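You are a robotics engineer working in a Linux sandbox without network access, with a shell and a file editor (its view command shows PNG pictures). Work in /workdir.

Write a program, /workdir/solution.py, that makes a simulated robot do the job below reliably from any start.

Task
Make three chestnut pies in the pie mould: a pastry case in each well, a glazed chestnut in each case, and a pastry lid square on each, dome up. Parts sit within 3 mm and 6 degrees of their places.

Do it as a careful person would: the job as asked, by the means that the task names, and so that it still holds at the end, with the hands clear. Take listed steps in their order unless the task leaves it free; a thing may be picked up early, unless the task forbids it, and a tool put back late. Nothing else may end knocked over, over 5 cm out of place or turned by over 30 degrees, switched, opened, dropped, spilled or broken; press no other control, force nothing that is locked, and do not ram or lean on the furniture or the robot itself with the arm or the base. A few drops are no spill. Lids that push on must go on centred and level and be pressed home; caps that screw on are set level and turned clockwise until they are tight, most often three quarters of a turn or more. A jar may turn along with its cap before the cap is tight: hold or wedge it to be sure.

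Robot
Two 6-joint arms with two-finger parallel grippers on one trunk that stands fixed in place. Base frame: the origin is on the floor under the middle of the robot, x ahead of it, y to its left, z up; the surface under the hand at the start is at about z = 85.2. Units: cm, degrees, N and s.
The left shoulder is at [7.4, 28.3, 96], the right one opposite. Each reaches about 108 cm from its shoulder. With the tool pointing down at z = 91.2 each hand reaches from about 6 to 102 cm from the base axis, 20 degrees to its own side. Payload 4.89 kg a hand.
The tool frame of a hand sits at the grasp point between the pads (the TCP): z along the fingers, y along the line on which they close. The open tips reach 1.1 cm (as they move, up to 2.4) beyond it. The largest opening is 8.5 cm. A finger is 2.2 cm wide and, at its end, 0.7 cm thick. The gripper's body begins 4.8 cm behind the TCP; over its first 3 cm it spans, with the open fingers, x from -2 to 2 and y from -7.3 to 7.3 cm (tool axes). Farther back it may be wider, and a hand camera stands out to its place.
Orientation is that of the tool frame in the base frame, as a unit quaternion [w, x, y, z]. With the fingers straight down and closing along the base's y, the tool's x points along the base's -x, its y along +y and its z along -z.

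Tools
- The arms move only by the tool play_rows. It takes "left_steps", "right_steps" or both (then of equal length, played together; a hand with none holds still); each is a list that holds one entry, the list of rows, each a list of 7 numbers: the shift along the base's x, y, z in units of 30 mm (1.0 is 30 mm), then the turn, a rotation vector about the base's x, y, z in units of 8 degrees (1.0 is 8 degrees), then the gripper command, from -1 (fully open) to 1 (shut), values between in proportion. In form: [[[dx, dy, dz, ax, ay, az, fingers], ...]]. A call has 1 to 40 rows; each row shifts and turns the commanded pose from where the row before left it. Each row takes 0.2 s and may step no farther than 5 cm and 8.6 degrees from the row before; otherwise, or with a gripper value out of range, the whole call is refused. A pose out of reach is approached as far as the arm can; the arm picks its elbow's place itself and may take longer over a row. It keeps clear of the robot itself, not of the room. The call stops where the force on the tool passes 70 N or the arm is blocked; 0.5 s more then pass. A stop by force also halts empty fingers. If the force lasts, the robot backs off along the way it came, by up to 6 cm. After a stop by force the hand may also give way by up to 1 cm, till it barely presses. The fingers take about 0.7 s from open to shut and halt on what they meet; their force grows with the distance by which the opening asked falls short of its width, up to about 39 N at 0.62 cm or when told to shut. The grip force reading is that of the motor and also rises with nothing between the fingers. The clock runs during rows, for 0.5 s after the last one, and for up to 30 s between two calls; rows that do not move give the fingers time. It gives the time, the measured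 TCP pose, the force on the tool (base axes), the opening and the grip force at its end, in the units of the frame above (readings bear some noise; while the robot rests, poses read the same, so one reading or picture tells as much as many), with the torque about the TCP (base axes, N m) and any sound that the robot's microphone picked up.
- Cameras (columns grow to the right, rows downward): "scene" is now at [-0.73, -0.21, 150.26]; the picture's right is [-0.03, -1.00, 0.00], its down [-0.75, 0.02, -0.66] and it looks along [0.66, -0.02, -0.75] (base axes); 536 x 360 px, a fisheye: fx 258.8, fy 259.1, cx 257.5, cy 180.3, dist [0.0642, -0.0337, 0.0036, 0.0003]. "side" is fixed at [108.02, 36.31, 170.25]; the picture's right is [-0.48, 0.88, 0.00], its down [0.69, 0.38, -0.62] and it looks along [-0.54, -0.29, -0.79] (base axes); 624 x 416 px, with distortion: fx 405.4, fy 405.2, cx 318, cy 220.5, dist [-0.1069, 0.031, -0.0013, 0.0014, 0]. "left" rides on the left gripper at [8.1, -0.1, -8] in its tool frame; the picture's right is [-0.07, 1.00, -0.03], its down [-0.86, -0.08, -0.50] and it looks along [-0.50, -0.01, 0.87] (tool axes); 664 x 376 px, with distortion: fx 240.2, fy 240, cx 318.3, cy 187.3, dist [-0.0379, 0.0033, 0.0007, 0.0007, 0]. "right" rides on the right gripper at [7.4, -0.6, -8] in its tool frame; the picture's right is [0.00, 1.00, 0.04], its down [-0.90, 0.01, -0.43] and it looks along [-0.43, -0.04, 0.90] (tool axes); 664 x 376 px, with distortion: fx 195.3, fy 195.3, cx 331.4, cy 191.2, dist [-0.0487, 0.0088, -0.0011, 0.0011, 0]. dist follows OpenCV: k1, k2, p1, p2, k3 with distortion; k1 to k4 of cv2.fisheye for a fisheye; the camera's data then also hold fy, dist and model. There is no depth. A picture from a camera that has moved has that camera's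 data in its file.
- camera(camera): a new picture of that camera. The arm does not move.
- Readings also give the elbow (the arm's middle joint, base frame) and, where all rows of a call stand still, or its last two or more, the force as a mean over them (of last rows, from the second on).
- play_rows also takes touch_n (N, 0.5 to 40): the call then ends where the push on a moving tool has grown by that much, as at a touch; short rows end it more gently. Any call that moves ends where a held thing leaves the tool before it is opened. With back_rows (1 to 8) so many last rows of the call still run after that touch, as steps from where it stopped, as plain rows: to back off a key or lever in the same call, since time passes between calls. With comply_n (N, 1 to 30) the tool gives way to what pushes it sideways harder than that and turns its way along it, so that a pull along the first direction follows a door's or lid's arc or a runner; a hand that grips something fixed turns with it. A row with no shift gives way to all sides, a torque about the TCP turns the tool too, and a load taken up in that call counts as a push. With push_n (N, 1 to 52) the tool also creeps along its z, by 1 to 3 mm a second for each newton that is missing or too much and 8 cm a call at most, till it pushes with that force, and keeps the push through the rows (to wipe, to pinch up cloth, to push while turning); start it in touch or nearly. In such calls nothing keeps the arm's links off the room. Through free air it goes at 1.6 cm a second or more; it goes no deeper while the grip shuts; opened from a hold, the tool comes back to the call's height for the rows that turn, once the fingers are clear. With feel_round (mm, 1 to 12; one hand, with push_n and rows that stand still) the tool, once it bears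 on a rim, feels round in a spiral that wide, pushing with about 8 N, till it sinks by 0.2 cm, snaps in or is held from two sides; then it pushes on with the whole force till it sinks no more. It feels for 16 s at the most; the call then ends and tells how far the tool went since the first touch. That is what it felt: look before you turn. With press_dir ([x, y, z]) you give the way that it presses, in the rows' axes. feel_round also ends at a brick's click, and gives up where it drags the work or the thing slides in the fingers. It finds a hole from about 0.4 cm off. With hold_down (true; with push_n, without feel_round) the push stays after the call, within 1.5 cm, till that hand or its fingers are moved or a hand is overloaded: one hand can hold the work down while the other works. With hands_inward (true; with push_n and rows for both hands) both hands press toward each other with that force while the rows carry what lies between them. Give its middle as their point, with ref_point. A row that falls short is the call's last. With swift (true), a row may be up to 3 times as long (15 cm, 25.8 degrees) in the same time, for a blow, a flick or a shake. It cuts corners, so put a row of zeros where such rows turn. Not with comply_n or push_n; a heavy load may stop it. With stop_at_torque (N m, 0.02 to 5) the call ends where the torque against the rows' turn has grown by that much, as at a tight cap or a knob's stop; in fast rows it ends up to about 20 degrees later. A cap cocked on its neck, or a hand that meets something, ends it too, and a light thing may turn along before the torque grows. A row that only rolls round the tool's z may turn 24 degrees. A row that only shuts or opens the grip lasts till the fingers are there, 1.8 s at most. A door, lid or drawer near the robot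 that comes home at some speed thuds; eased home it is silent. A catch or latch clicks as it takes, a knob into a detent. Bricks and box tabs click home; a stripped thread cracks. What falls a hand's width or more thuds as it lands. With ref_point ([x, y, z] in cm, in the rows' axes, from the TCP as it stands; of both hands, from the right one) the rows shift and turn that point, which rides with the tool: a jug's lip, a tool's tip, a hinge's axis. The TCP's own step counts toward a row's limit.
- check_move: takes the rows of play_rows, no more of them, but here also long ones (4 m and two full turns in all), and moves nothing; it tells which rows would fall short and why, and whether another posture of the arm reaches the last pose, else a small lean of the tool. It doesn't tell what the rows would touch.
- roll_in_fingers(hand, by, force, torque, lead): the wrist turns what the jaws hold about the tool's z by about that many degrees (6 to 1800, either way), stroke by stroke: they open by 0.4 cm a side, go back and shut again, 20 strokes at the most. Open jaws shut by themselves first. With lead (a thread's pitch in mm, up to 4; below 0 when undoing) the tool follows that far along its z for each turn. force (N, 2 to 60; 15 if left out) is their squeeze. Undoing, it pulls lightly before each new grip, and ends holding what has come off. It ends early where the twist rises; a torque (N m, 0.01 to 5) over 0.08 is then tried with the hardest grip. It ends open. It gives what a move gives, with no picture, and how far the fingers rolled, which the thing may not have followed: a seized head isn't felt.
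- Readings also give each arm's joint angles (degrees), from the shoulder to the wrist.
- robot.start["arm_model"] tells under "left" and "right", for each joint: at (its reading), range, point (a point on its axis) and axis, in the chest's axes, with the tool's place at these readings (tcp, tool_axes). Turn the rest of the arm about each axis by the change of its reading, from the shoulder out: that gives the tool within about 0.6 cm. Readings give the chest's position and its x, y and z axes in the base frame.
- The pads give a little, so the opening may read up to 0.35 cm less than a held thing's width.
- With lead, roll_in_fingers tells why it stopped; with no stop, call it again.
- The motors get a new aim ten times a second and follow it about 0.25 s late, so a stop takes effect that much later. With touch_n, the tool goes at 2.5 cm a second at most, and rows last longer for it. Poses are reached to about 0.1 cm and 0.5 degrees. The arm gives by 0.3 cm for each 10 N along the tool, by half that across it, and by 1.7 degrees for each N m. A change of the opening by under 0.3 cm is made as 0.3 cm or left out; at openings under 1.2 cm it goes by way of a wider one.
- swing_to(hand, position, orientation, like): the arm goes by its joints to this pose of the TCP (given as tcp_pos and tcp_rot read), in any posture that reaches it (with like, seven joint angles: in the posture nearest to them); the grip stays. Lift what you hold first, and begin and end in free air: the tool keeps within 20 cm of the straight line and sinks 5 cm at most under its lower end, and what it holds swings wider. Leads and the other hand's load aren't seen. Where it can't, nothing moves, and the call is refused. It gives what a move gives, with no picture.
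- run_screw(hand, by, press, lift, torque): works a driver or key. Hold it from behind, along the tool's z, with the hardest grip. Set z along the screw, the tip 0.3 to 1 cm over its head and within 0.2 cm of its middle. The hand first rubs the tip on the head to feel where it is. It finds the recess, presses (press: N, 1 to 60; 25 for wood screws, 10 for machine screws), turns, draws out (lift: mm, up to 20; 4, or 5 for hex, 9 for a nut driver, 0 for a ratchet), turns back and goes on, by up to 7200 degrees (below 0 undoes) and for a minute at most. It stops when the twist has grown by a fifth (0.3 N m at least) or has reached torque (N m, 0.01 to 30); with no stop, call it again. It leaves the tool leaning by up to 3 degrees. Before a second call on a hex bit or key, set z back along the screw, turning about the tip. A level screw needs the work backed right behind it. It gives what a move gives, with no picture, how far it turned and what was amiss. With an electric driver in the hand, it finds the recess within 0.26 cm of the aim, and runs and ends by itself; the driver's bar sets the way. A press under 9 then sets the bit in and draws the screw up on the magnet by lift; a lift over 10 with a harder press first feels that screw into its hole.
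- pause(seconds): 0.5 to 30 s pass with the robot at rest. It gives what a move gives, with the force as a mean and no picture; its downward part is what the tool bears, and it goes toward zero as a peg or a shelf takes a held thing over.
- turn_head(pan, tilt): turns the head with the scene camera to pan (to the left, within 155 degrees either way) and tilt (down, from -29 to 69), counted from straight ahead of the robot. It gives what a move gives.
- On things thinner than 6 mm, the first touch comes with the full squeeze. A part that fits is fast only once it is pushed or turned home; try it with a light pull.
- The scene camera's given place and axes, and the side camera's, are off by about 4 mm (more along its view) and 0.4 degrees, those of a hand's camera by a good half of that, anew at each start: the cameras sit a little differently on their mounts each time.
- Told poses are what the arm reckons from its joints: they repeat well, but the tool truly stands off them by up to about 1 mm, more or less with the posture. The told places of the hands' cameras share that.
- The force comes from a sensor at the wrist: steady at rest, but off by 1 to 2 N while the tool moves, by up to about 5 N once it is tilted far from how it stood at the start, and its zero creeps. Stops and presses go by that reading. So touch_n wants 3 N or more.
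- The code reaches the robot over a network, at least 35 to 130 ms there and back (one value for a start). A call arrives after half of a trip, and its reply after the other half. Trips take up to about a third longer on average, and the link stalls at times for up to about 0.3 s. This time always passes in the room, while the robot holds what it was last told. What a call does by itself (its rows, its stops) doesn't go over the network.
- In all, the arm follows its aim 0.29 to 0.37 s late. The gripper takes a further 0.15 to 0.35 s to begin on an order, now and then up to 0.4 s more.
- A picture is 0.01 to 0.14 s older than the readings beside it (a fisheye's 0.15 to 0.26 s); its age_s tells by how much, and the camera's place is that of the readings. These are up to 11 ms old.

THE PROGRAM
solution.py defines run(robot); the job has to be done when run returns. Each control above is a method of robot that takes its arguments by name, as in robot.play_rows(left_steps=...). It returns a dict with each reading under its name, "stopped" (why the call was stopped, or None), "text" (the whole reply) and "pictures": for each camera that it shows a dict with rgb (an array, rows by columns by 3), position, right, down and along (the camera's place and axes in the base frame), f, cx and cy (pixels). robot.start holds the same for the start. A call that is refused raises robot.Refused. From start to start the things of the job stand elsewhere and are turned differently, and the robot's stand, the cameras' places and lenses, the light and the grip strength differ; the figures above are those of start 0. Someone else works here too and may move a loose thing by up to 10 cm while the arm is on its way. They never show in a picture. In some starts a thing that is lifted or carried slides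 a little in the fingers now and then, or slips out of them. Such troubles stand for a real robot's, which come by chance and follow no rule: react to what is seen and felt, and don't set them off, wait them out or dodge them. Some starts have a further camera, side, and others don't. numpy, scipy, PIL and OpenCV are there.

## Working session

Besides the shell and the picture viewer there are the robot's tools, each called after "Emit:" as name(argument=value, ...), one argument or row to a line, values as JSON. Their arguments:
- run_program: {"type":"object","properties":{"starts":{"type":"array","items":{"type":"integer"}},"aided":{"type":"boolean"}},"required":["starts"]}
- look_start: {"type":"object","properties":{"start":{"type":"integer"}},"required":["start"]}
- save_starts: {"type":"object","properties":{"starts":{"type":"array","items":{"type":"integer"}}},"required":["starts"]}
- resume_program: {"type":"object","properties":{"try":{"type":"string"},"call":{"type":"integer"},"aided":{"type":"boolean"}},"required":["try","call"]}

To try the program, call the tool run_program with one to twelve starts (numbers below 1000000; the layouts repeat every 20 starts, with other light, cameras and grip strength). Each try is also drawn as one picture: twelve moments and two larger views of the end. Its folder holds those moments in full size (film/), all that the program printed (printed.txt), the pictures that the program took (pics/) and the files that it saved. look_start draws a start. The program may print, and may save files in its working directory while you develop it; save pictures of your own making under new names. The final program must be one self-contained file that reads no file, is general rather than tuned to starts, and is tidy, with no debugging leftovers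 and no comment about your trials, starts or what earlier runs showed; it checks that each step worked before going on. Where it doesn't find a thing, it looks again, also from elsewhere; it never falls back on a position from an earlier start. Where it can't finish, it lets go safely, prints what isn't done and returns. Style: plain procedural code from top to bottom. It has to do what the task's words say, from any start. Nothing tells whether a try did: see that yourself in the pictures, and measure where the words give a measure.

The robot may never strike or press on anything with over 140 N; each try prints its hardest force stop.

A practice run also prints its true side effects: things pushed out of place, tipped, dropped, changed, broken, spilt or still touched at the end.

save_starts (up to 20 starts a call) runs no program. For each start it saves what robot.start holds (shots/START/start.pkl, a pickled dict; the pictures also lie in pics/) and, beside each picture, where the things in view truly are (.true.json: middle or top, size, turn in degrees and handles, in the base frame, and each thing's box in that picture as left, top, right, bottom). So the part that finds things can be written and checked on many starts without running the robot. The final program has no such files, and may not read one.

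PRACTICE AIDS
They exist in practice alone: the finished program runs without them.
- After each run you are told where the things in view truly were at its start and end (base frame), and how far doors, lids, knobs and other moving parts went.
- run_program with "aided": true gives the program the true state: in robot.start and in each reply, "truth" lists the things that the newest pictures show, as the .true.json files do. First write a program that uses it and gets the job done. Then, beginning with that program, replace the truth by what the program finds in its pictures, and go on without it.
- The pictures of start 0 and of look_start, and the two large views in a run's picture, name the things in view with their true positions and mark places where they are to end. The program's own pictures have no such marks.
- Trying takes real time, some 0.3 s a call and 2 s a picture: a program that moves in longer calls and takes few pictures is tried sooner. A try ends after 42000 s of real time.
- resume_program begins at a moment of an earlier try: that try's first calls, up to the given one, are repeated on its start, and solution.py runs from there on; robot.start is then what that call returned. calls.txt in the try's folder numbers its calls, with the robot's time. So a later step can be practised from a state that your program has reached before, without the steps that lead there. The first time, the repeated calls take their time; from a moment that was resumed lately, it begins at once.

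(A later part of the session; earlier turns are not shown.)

View /workdir/v/a.png

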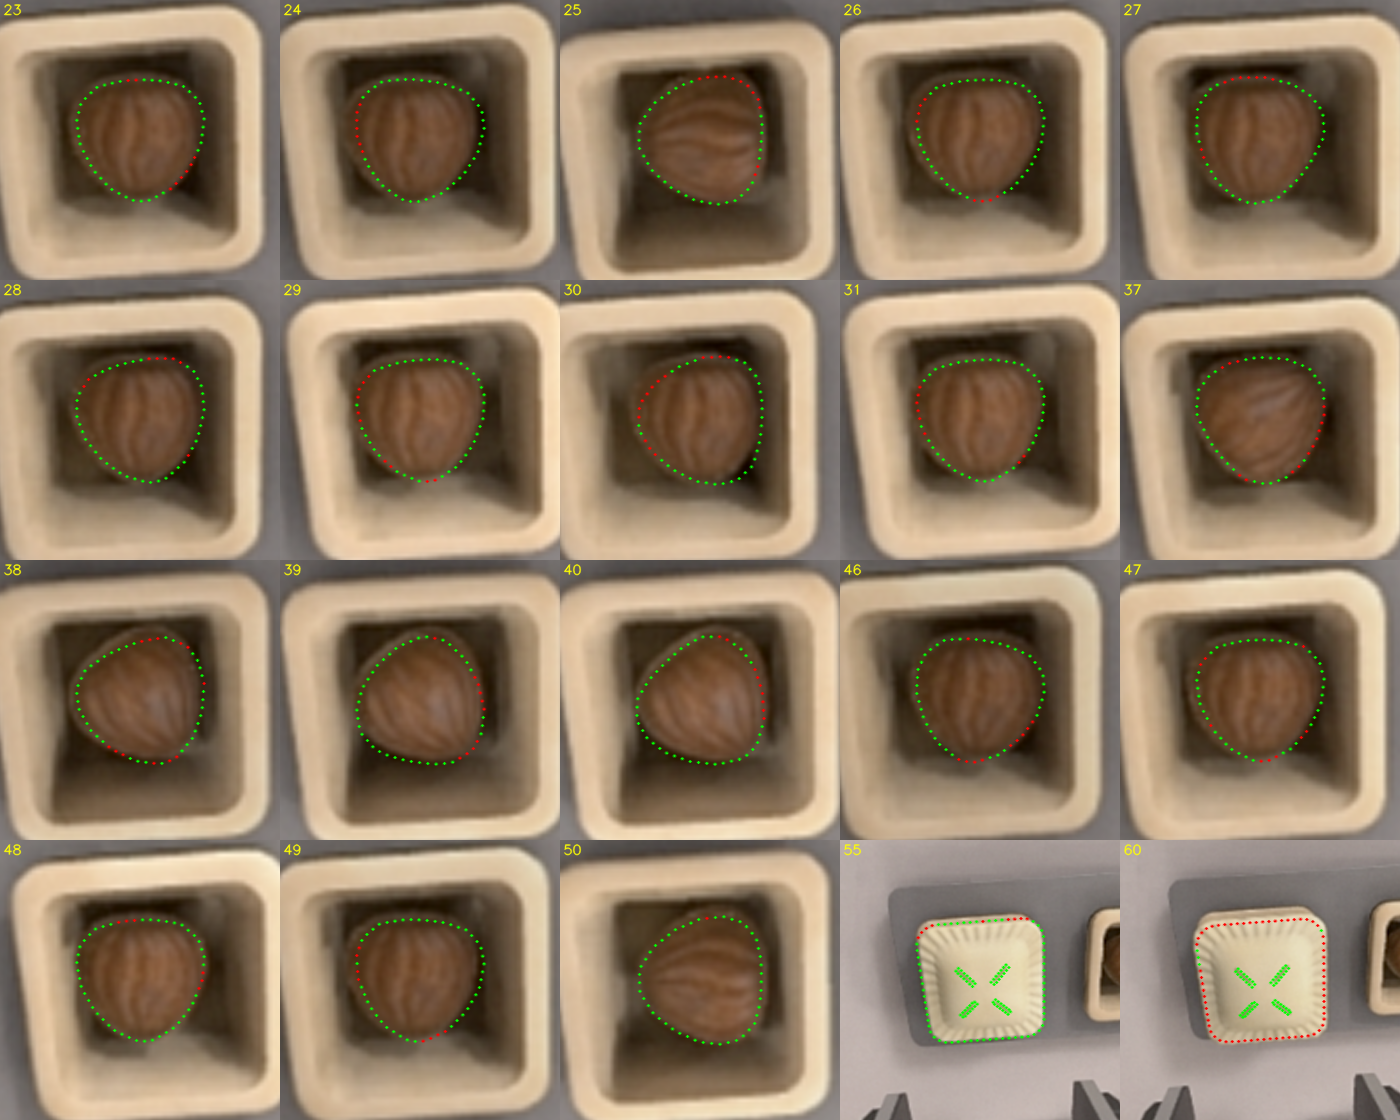

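```bash
cd /workdir && cat dev/main.py | sed -n 1,420p
```

```text
"""Make three chestnut pies in the pie mould: the cases, then the chestnuts, then the lids.

Poses are 4 x 4 matrices in the base frame (cm, degrees); a thing's origin is the middle of its
underside. Things are spotted by colour and measured by fitting their shape to the picture's edges.
"""
from types import SimpleNamespace as Record

import cv2
import numpy as np
from numpy.linalg import inv, norm
from scipy.spatial.transform import Rotation


# ---------------------------------------------------------------- geometry

def frame(shift=(0, 0, 0), turn=(0, 0, 0)):
    pose = np.eye(4)
    pose[:3, :3] = Rotation.from_rotvec(turn, degrees=True).as_matrix()
    pose[:3, 3] = shift
    return pose


def spin(yaw):
    return frame(turn=(0, 0, yaw))


def raised(pose, by):
    return frame((0, 0, by)) @ pose


def turn_of(pose):
    return Rotation.from_matrix(pose[:3, :3]).as_rotvec(degrees=True)


def yaw_of(pose):
    return np.degrees(np.arctan2(pose[1, 0] - pose[0, 1], pose[0, 0] + pose[1, 1]))


def tilt_of(pose):
    return np.degrees(np.arccos(np.clip(pose[2, 2], -1, 1)))


def levelled(pose):
    return frame(pose[:3, 3]) @ spin(yaw_of(pose))


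def apart(a, b):
    """Distance between two poses as seen from above."""
    return norm(a[:2, 3] - b[:2, 3])


def wrap(angle, period=360):
    return (angle + period / 2) % period - period / 2


def placed(pose, points):
    return np.asarray(points, float) @ pose[:3, :3].T + pose[:3, 3]


def moved(pose, shape):
    return [(placed(pose, points), tint) for points, tint in shape]


def ring(half_x, half_y, corner, z):
    """Points round a level rectangle with rounded corners."""
    angle = np.radians(np.arange(4)[:, None] * 90 + np.linspace(0, 90, 7))
    x = np.array([[1], [-1], [-1], [1]]) * (half_x - corner) + corner * np.cos(angle)
    y = np.array([[1], [1], [-1], [-1]]) * (half_y - corner) + corner * np.sin(angle)
    return np.c_[x.ravel(), y.ravel(), np.full(x.size, z)]


def squares(*levels):
    """A body of rounded squares, each given as half width, corner radius and height."""
    return np.vstack([ring(half, half, corner, z) for half, corner, z in levels])


def ovals(*slices):
    """A chestnut's body of upright ovals, each given as its place along y and its half width."""
    angle = np.radians(np.arange(0, 360, 15))
    rise = np.sin(angle) * np.where(angle < np.pi, .87, .72)
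    return np.vstack([np.c_[half * np.cos(angle), np.full(angle.size, y), np.maximum(0, .79 + half * rise)]
                      for y, half in slices])


# ---------------------------------------------------------------- the things and the robot

# A shape is a list of convex bodies, each with the tint that sets it off from what is around it.
# The first is the thing's outline, the others are marks within it.
DARK, WARM, RED, ANY = range(4)
WELL_PITCH, MOULD_TOP, CASE_HEIGHT = 8.2, 2.2, 2.9
RIM = (2.88, .96, 2.28), (2.89, .96, 2.79), (2.79, .86, CASE_HEIGHT)
MOUTH = squares((2.24, .59, CASE_HEIGHT)), DARK
SLIT = (.59, -.1, 1.8), (1.56, -.1, 1.61), (1.56, .1, 1.61), (.59, .1, 1.8)
SHAPES = {
    'mould': [(ring(12.48, 4.29, .8, MOULD_TOP), ANY)],
    'well': [(squares((2.7, .78, MOULD_TOP)), DARK)],
    'dish': [(squares((6.9, 6.89, 1.7)), ANY)],
    'case': [(squares((2.08, .57, 0), *RIM), WARM), MOUTH],
    'seated case': [(squares((2.64, .6, 1.8), *RIM), WARM), MOUTH],
    'lid': [(squares((2.81, 1, 0), (2.94, 1, .32), (2.9, .9, .62)), WARM)]
           + [(placed(spin(yaw), SLIT), DARK) for yaw in (45, 135, 225, 315)],
    'chestnut': [(ovals((-1.34, .59), (-1.23, 1.01), (-.92, 1.34), (-.5, 1.46),
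                        (.02, 1.41), (.58, 1.16), (1.07, .77), (1.38, .29)), RED)],
}

# wide, shut: the openings for going round a part and for holding it; grip: the fingertips' height
# on it. Over the counter: seat and carry, of its underside; floor, the lowest for the fingertips.
PARTS = {
    'case': Record(width=5.76, wide=6.6, shut=5.0, grip=1.9, seat=.4, carry=5, floor=2.3, yaws=(0, 30, 60)),
    'chestnut': Record(width=2.9, wide=3.6, shut=2.65, grip=.6, seat=.8, carry=4.8, floor=2.75,
                       yaws=range(0, 360, 45)),
    'lid': Record(width=5.76, wide=6.6, shut=5.0, grip=.15, seat=3.3, carry=5.9, floor=3.38, yaws=(0, 30, 60)),
}
SHIFT_LIMIT, TURN_LIMIT = .16, 3.5
COUNTER_GUESS = 85.2

SIDE = {'left': 1, 'right': -1}
DOWN = np.diag([-1.0, 1, -1, 1])
OPEN, REACH, OUT_OF_REACH = 8.5, 81, 1000
QUARTERS = (0, 90, 180, 270)
LEANS = range(-25, 26, 5)


def tip(gap):
    """How far the fingertips reach beyond the TCP at this opening."""
    return np.sqrt(5.75 ** 2 - (gap / 2 - .55) ** 2) - 3.27


def fingertips(tool, gap):
    return placed(tool, [(x, side * (gap / 2 + y), tip(gap))
                         for side in (-1, 1) for x in (-1.1, 0, 1.1) for y in (0, .7)])


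def posture(hand, tool):
    """The arm's stretch, the wrist's angle and the direction in which the arm points."""
    wrist = tool[:3, 3] - 24.2 * tool[:3, 2] - (6, 42 * SIDE[hand], 96)
    heading = np.arctan2(wrist[1], wrist[0]) + SIDE[hand] * np.arcsin(min(1, 13.4 / norm(wrist[:2])))
    outward = np.array([np.cos(heading), np.sin(heading), 0])
    link = np.cross(tool[:3, 2], (-outward[1], outward[0], 0))
    wrist -= 10 * link / norm(link)
    return np.hypot(wrist @ outward, wrist[2]), wrap(yaw_of(tool @ DOWN) - np.degrees(heading)), outward


def effort(hand, tool):
    stretch, twist, _ = posture(hand, raised(tool, 3.5))
    barred = stretch > REACH or abs(twist) > 140 or abs(yaw_of(tool @ DOWN)) > 165
    return OUT_OF_REACH * barred + .3 * max(0, stretch - 72) + abs(twist) / 100


# ---------------------------------------------------------------- pictures

def project(shot, points):
    seen = placed(inv(shot.eye), points)
    x, y = (seen[..., axis] / np.maximum(seen[..., 2], 1e-3) for axis in (0, 1))
    lens, k, r2 = shot.lens, shot.lens['dist'], x * x + y * y
    if lens.get('model') == 'fisheye':
        r = np.sqrt(r2) + 1e-9
        gain = np.arctan(r) * np.polyval([*k[3::-1], 1], np.arctan(r) ** 2) / r
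        u, v = x * gain, y * gain
    else:
        gain = np.polyval([k[4], k[1], k[0], 1], np.minimum(r2, 6))
        u = x * gain + (r2 < 6) * (2 * k[2] * x * y + k[3] * (r2 + 2 * x * x))
        v = y * gain + (r2 < 6) * (2 * k[3] * x * y + k[2] * (r2 + 2 * y * y))
    return np.stack([lens['f'] * u + lens['cx'], lens['fy'] * v + lens['cy']], -1).astype(np.float32)


def sample(image, pixels):
    return cv2.remap(image, pixels.astype(np.float32), None, cv2.INTER_LINEAR)


def hide(shot, points):
    """Leave what lies behind this convex body out of all measurements."""
    pixels = np.clip(project(shot, points), -3000, 3000).round().astype(np.int32)
    cv2.fillConvexPoly(shot.free, cv2.convexHull(pixels), 0)


def hide_gripper(shot, tool, gap):
    pad = 1.25, [(-.12, .12), (.85, .12), (1.55, -.6), (1.55, -4.4), (-.12, -4.4)]
    links = 2.1, [(.3, -3.8), (2.4, -3.6), (4, -6), (3, -9), (-2.5, -9)]
    for side in (-1, 1):
        for half, corners in (pad, links):
            hide(shot, placed(tool, [(x, side * (gap / 2 + y), tip(gap) + z)
                                     for x in (-half, half) for y, z in corners]))
    hide(shot, placed(tool, np.vstack([ring(2.2, 5, 1, -4.8), ring(3.9, 4.5, 3, -7.8)])))


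def develop(picture):
    """Maps of darkness, warmth and redness, each counted from the bright counter's colour."""
    eye = np.eye(4)
    eye[:3] = np.transpose([picture[key] for key in ('right', 'down', 'along', 'position')])
    rgb = np.asarray(picture['rgb'], np.float32)
    maps = np.log(cv2.GaussianBlur(rgb, (0, 0), .6) + 12) @ np.float32([[-1, -1, -1], [3, 0, -3], [3, -4, 1]]).T / 3
    unclipped = maps[rgb.max(2) < 245]
    maps -= np.median(unclipped[unclipped[:, DARK] <= np.percentile(unclipped[:, DARK], 30)], 0)
    return Record(eye=eye, lens=picture, maps=cv2.split(maps), free=np.ones(rgb.shape[:2], np.float32))


# ---------------------------------------------------------------- measuring

WIDE = (1, .8, .6, .45, .3, .22, .16, .16)
NARROW = WIDE[3:]


def edges(shot, body, tint, window):
    """For points round the body's outline, find the picture's edge within window cm across it."""
    rim = cv2.convexHull(project(shot, body), returnPoints=False)[:, 0]
    loop = body[np.r_[rim, rim[0]]]
    run = np.r_[0, np.cumsum(norm(np.diff(project(shot, loop), axis=0), axis=1))]
    length = norm(np.diff(loop, axis=0), axis=1).sum()
    stations = np.linspace(0, run[-1], int(np.clip(6 * length, 4, 30 + 1.8 * length)), endpoint=False)
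    points = np.transpose([np.interp(stations, run, column) for column in loop.T])
    pixels = project(shot, points)
    along = np.roll(pixels, -1, 0) - np.roll(pixels, 1, 0)
    normal = along[:, ::-1] * (1, -1) / (norm(along, axis=1)[:, None] + 1e-9)
    normal *= np.sign(np.sum(normal * (pixels - pixels.mean(0))))
    slope = np.sum((project(shot, points[:, None] + .05 * np.eye(3)) - pixels[:, None]) * normal[:, None], 2) / .05

    span = np.clip(window * norm(slope, axis=1), 1.6, 24)
    steps = np.arange(-int(2 * span.max()) - 4, int(2 * span.max()) + 5) / 2
    lines = pixels[:, None] + steps[:, None] * normal[:, None]
    free = sample(shot.free, lines) > .99
    profile = sample(shot.maps[DARK if tint == ANY else tint], lines)
    profile = (np.roll(profile, 1, 0) + 2 * profile + np.roll(profile, -1, 0)) / 4
    drop = (profile[:, :-4] - profile[:, 4:]) * (free[:, :-4] & free[:, 4:]) / .08
    if tint == ANY:
        drop = abs(drop)

    before, here, after, steps = drop[:, :-2], drop[:, 1:-1], drop[:, 2:], steps[3:-3]
    offside = (steps / span[:, None]) ** 2
    merit = np.sqrt(np.clip(here, 0, 4)) * (here >= before) * (here > after) * (1 - offside / 1.5) * (offside < 1)
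    pick = np.arange(len(points)), merit.argmax(1)
    miss = steps[pick[1]] + np.clip((after - before)[pick] / (4 * (2 * here - before - after)[pick] + 1e-9), -.25, .25)
    weight = np.clip(1.5 * here[pick] - .3, 0, 1) * (merit[pick] > 0) * np.clip(1 - (miss / span) ** 2, 0, 1) ** 2
    return Record(points=points, slope=slope, miss=miss, weight=weight, seen=free[:, free.shape[1] // 2 + 3])


def fit(shots, shape, guess, slack, windows=WIDE):
    """Move the shape from the guess onto the edges in the shots.

    slack tells how far it is likely to shift along and turn about its own axes; six more numbers
    let the camera shift and turn on its mount as well. outer and inner are the shares of the
    outline and of the marks that found an edge, seen is the share of the outline in view.
    """
    slack = np.asarray(slack) + 1e-4
    change, pose, eyes = np.zeros(len(slack)), guess, [shot.eye for shot in shots]
    for window in windows:
        stiffness, pull = np.diag(slack ** -2), -change / slack ** 2
        tally = np.zeros((len(shape), 3))
        for shot in shots:
            movers = [(1, pose), (-1, shot.eye)][:len(slack) // 6]
            for index, (body, tint) in enumerate(moved(pose, shape)):
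                edge = edges(shot, body, tint, window)
                effect = np.hstack([sign * lever @ mover[:3, :3] for sign, mover in movers for lever in
                                    (edge.slope, np.radians(np.cross(edge.points - mover[:3, 3], edge.slope)))])
                weight = edge.weight / (12 * window) ** 2
                stiffness += effect.T @ (effect * weight[:, None])
                pull += effect.T @ (edge.miss * weight)
                tally[index] += edge.weight[edge.seen].sum(), edge.seen.sum(), len(edge.seen)
        change += np.linalg.solve(stiffness, pull)
        pose = guess @ frame(change[:3], change[3:6])
        mount = frame(change[6:9], change[9:]) if len(slack) > 6 else np.eye(4)
        for shot, eye in zip(shots, eyes):
            shot.eye = eye @ mount
    outline, marks = tally[0], tally[1:].sum(0)
    outer = outline[0] / max(1, outline[1])
    inner = marks[0] / max(1, marks[1]) if len(shape) > 1 else outer
    return Record(pose=pose, mount=mount, outer=outer, inner=inner, seen=outline[1] / outline[2])


def quality(found):
    return found.outer + found.inner


def sure(found):
    return found.outer > .45 and found.inner > .6 and found.seen > .6


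# ---------------------------------------------------------------- spotting

CELL = .25


def top_view(shot, middle, radius, z):
    """The picture's maps laid out on the level plane at height z."""
    steps = np.arange(-radius, radius + CELL / 2, CELL)
    grid = np.stack(np.broadcast_arrays(middle[0] + steps, middle[1] + steps[:, None], z), -1)
    pixels = project(shot, grid)
    return grid, [sample(layer * shot.free, pixels) for layer in shot.maps]


def band_mean(image, inner, outer):
    steps = np.arange(-round(outer / CELL), round(outer / CELL) + 1) * CELL
    distance = np.hypot(steps, steps[:, None])
    kernel = ((distance >= inner) & (distance <= outer)).astype(np.float32)
    return cv2.filter2D(image, -1, kernel / kernel.sum())


def peaks(score, least, spacing, most):
    tops = np.argwhere((score >= cv2.dilate(score, np.ones((5, 5)))) & (score > least))
    found = []
    for cell in tops[np.argsort(-score[tuple(tops.T)])][:200]:
        if all(norm(cell - other) * CELL > spacing for other in found):
            found.append(tuple(cell))
    return found[:most]


def spot_parts(shot, kind, around, radius, slack, shape=None):
    """Fit the part to each patch of its colour and size near a pose; the best fit comes first."""
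    part, shape, middle = PARTS[kind], shape or SHAPES[kind], around[:3, 3]
    body, tint = shape[0]
    grid, maps = top_view(shot, middle, radius + 6, middle[2] + body[:, 2].mean())
    mask = np.clip((maps[tint] - .09) / .08, 0, 1)
    score = band_mean(mask, 0, .43 * part.width) - band_mean(mask, .62 * part.width, .88 * part.width)
    score[norm(grid[..., :2] - middle[:2], axis=2) > radius] = 0
    found = [max((fit([shot], shape, frame([*grid[cell][:2], middle[2]]) @ spin(yaw), slack) for yaw in part.yaws),
                 key=quality) for cell in peaks(score, .5, part.width / 2, 12)]
    return sorted(found, key=quality, reverse=True)


def spot_mould(shot, shape, around, radius, slack):
    """Find three dark or pastry-coloured wells in a row and fit the mould to them."""
    middle = around[:3, 3]
    grid, maps = top_view(shot, middle, radius + 13, middle[2] + MOULD_TOP)
    well = -1
    for layer in (maps[DARK], 2 * maps[WARM]):
        border = band_mean(layer, 3.3, 4)
        unevenness = np.sqrt(abs(band_mean(layer ** 2, 3.3, 4) - border ** 2))
        well = np.maximum(well, band_mean(layer, 0, 2.2) - border - unevenness)
    yaws, rows = np.arange(0, 180, 4), []
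    for yaw in yaws:
        shift = spin(yaw)[:2, 0] * WELL_PITCH / CELL
        rows.append(np.min([cv2.warpAffine(well, np.c_[np.eye(2), k * shift], well.shape) for k in (-1, 0, 1)], 0))
    rows = np.dstack(rows)
    found = [fit([shot], shape, frame([*grid[cell][:2], middle[2]]) @ spin(yaws[rows[cell].argmax()] + half), slack)
             for cell in peaks(rows.max(2), .05, 2, 4) for half in (0, 180)]
    return max((f for f in found if f.inner > .7 and f.outer > .2), key=lambda f: f.inner, default=None)


def spot_dish(shot, chestnut, counter):
    """The middle of the dish that this chestnut lies in, if it lies in one."""
    grid, maps = top_view(shot, chestnut[:3, 3], 14, counter + 1.7)
    score = band_mean(np.minimum(np.hypot(*np.gradient(maps[DARK])), .06), 6.7, 7.05)
    score[norm(grid[..., :2] - chestnut[:2, 3], axis=2) > 5.8] = 0
    for cell in peaks(score, 0, 1, 3):
        found = fit([shot], SHAPES['dish'], frame([*grid[cell][:2], counter]), (1, 1, 0, 0, 0, 0), (.5, .4, .4))
        if found.outer > .5:
            return found.pose
    return None


# ---------------------------------------------------------------- moving

def tool(job):
    pose = frame(job.readings[job.hand + '_tcp_pos'])
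    pose[:3, :3] = Rotation.from_quat(np.roll(job.readings[job.hand + '_tcp_rot'], -1)).as_matrix()
    return pose


def counter(job):
    return job.counters.get(job.hand, job.mould[2, 3])


def split(pose):
    """A tool pose as position, yaw and lean; the arm moves along straight lines in these."""
    yaw = yaw_of(pose @ DOWN)
    return np.r_[pose[:3, 3], yaw, turn_of(pose @ DOWN @ spin(-yaw))]


def join(values):
    return frame(values[:3], values[4:]) @ spin(values[3]) @ DOWN


def play(job, steps, **options):
    """Play steps (shift and turn) with the working hand; gives the reason for a stop, or None."""
    rows = [[*map(float, step / np.repeat((3, 8), 3)), 1 - 2 * float(job.gap) / OPEN] for step in steps]
    for first in range(0, len(rows), 40):
        reply = job.robot.play_rows(**{job.hand + '_steps': [rows[first:first + 40]]}, **options)
        job.readings.update(reply)
        if reply['stopped']:
            job.aim = job.stopped_at = tool(job)
            return reply['stopped']
    return None


def grip(job, gap):
    job.gap = gap
    if play(job, np.zeros((2, 6))):
        play(job, np.zeros((2, 6)))


def move(job, goal, pace=4, feel=False):
    """Ease to the goal at up to pace cm a row. With feel, a touch ends the move and gives False."""
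    for _ in range(3):
        start, way = split(job.aim), split(goal) - split(job.aim)
        count = int(1 + 1.55 * max(norm(way[:3]) / pace, (abs(way[3]) + norm(way[4:])) / 8.2))
        path = [job.aim]
        for t in np.arange(1, count + 1) / count:
            pose = join(start + way * (3 * t ** 2 - 2 * t ** 3))
            stretch, _, outward = posture(job.hand, pose)
            pose[:3, 3] -= 1.1 * max(0, stretch - REACH) * outward
            path.append(pose)
        steps = [np.r_[(b - a)[:3, 3], turn_of(b @ inv(a))] for a, b in zip(path, path[1:])]
        stop = play(job, steps, **({'touch_n': 4} if feel else {}))
        if not stop:
            job.aim = join(.7 * split(path[-1]) + .3 * split(tool(job)))
            return True
        if 'left the tool' not in stop:
            break
    if not feel:
        raise RuntimeError(stop)
    return False


def travel(job, goal):
    """Go to the goal by way of a height that is clear of everything on the counter."""
    for pose in (job.aim, goal):
        missing = counter(job) + 8.5 - pose[2, 3]
        if missing > .2:
            move(job, raised(pose, missing))
    move(job, goal)
```

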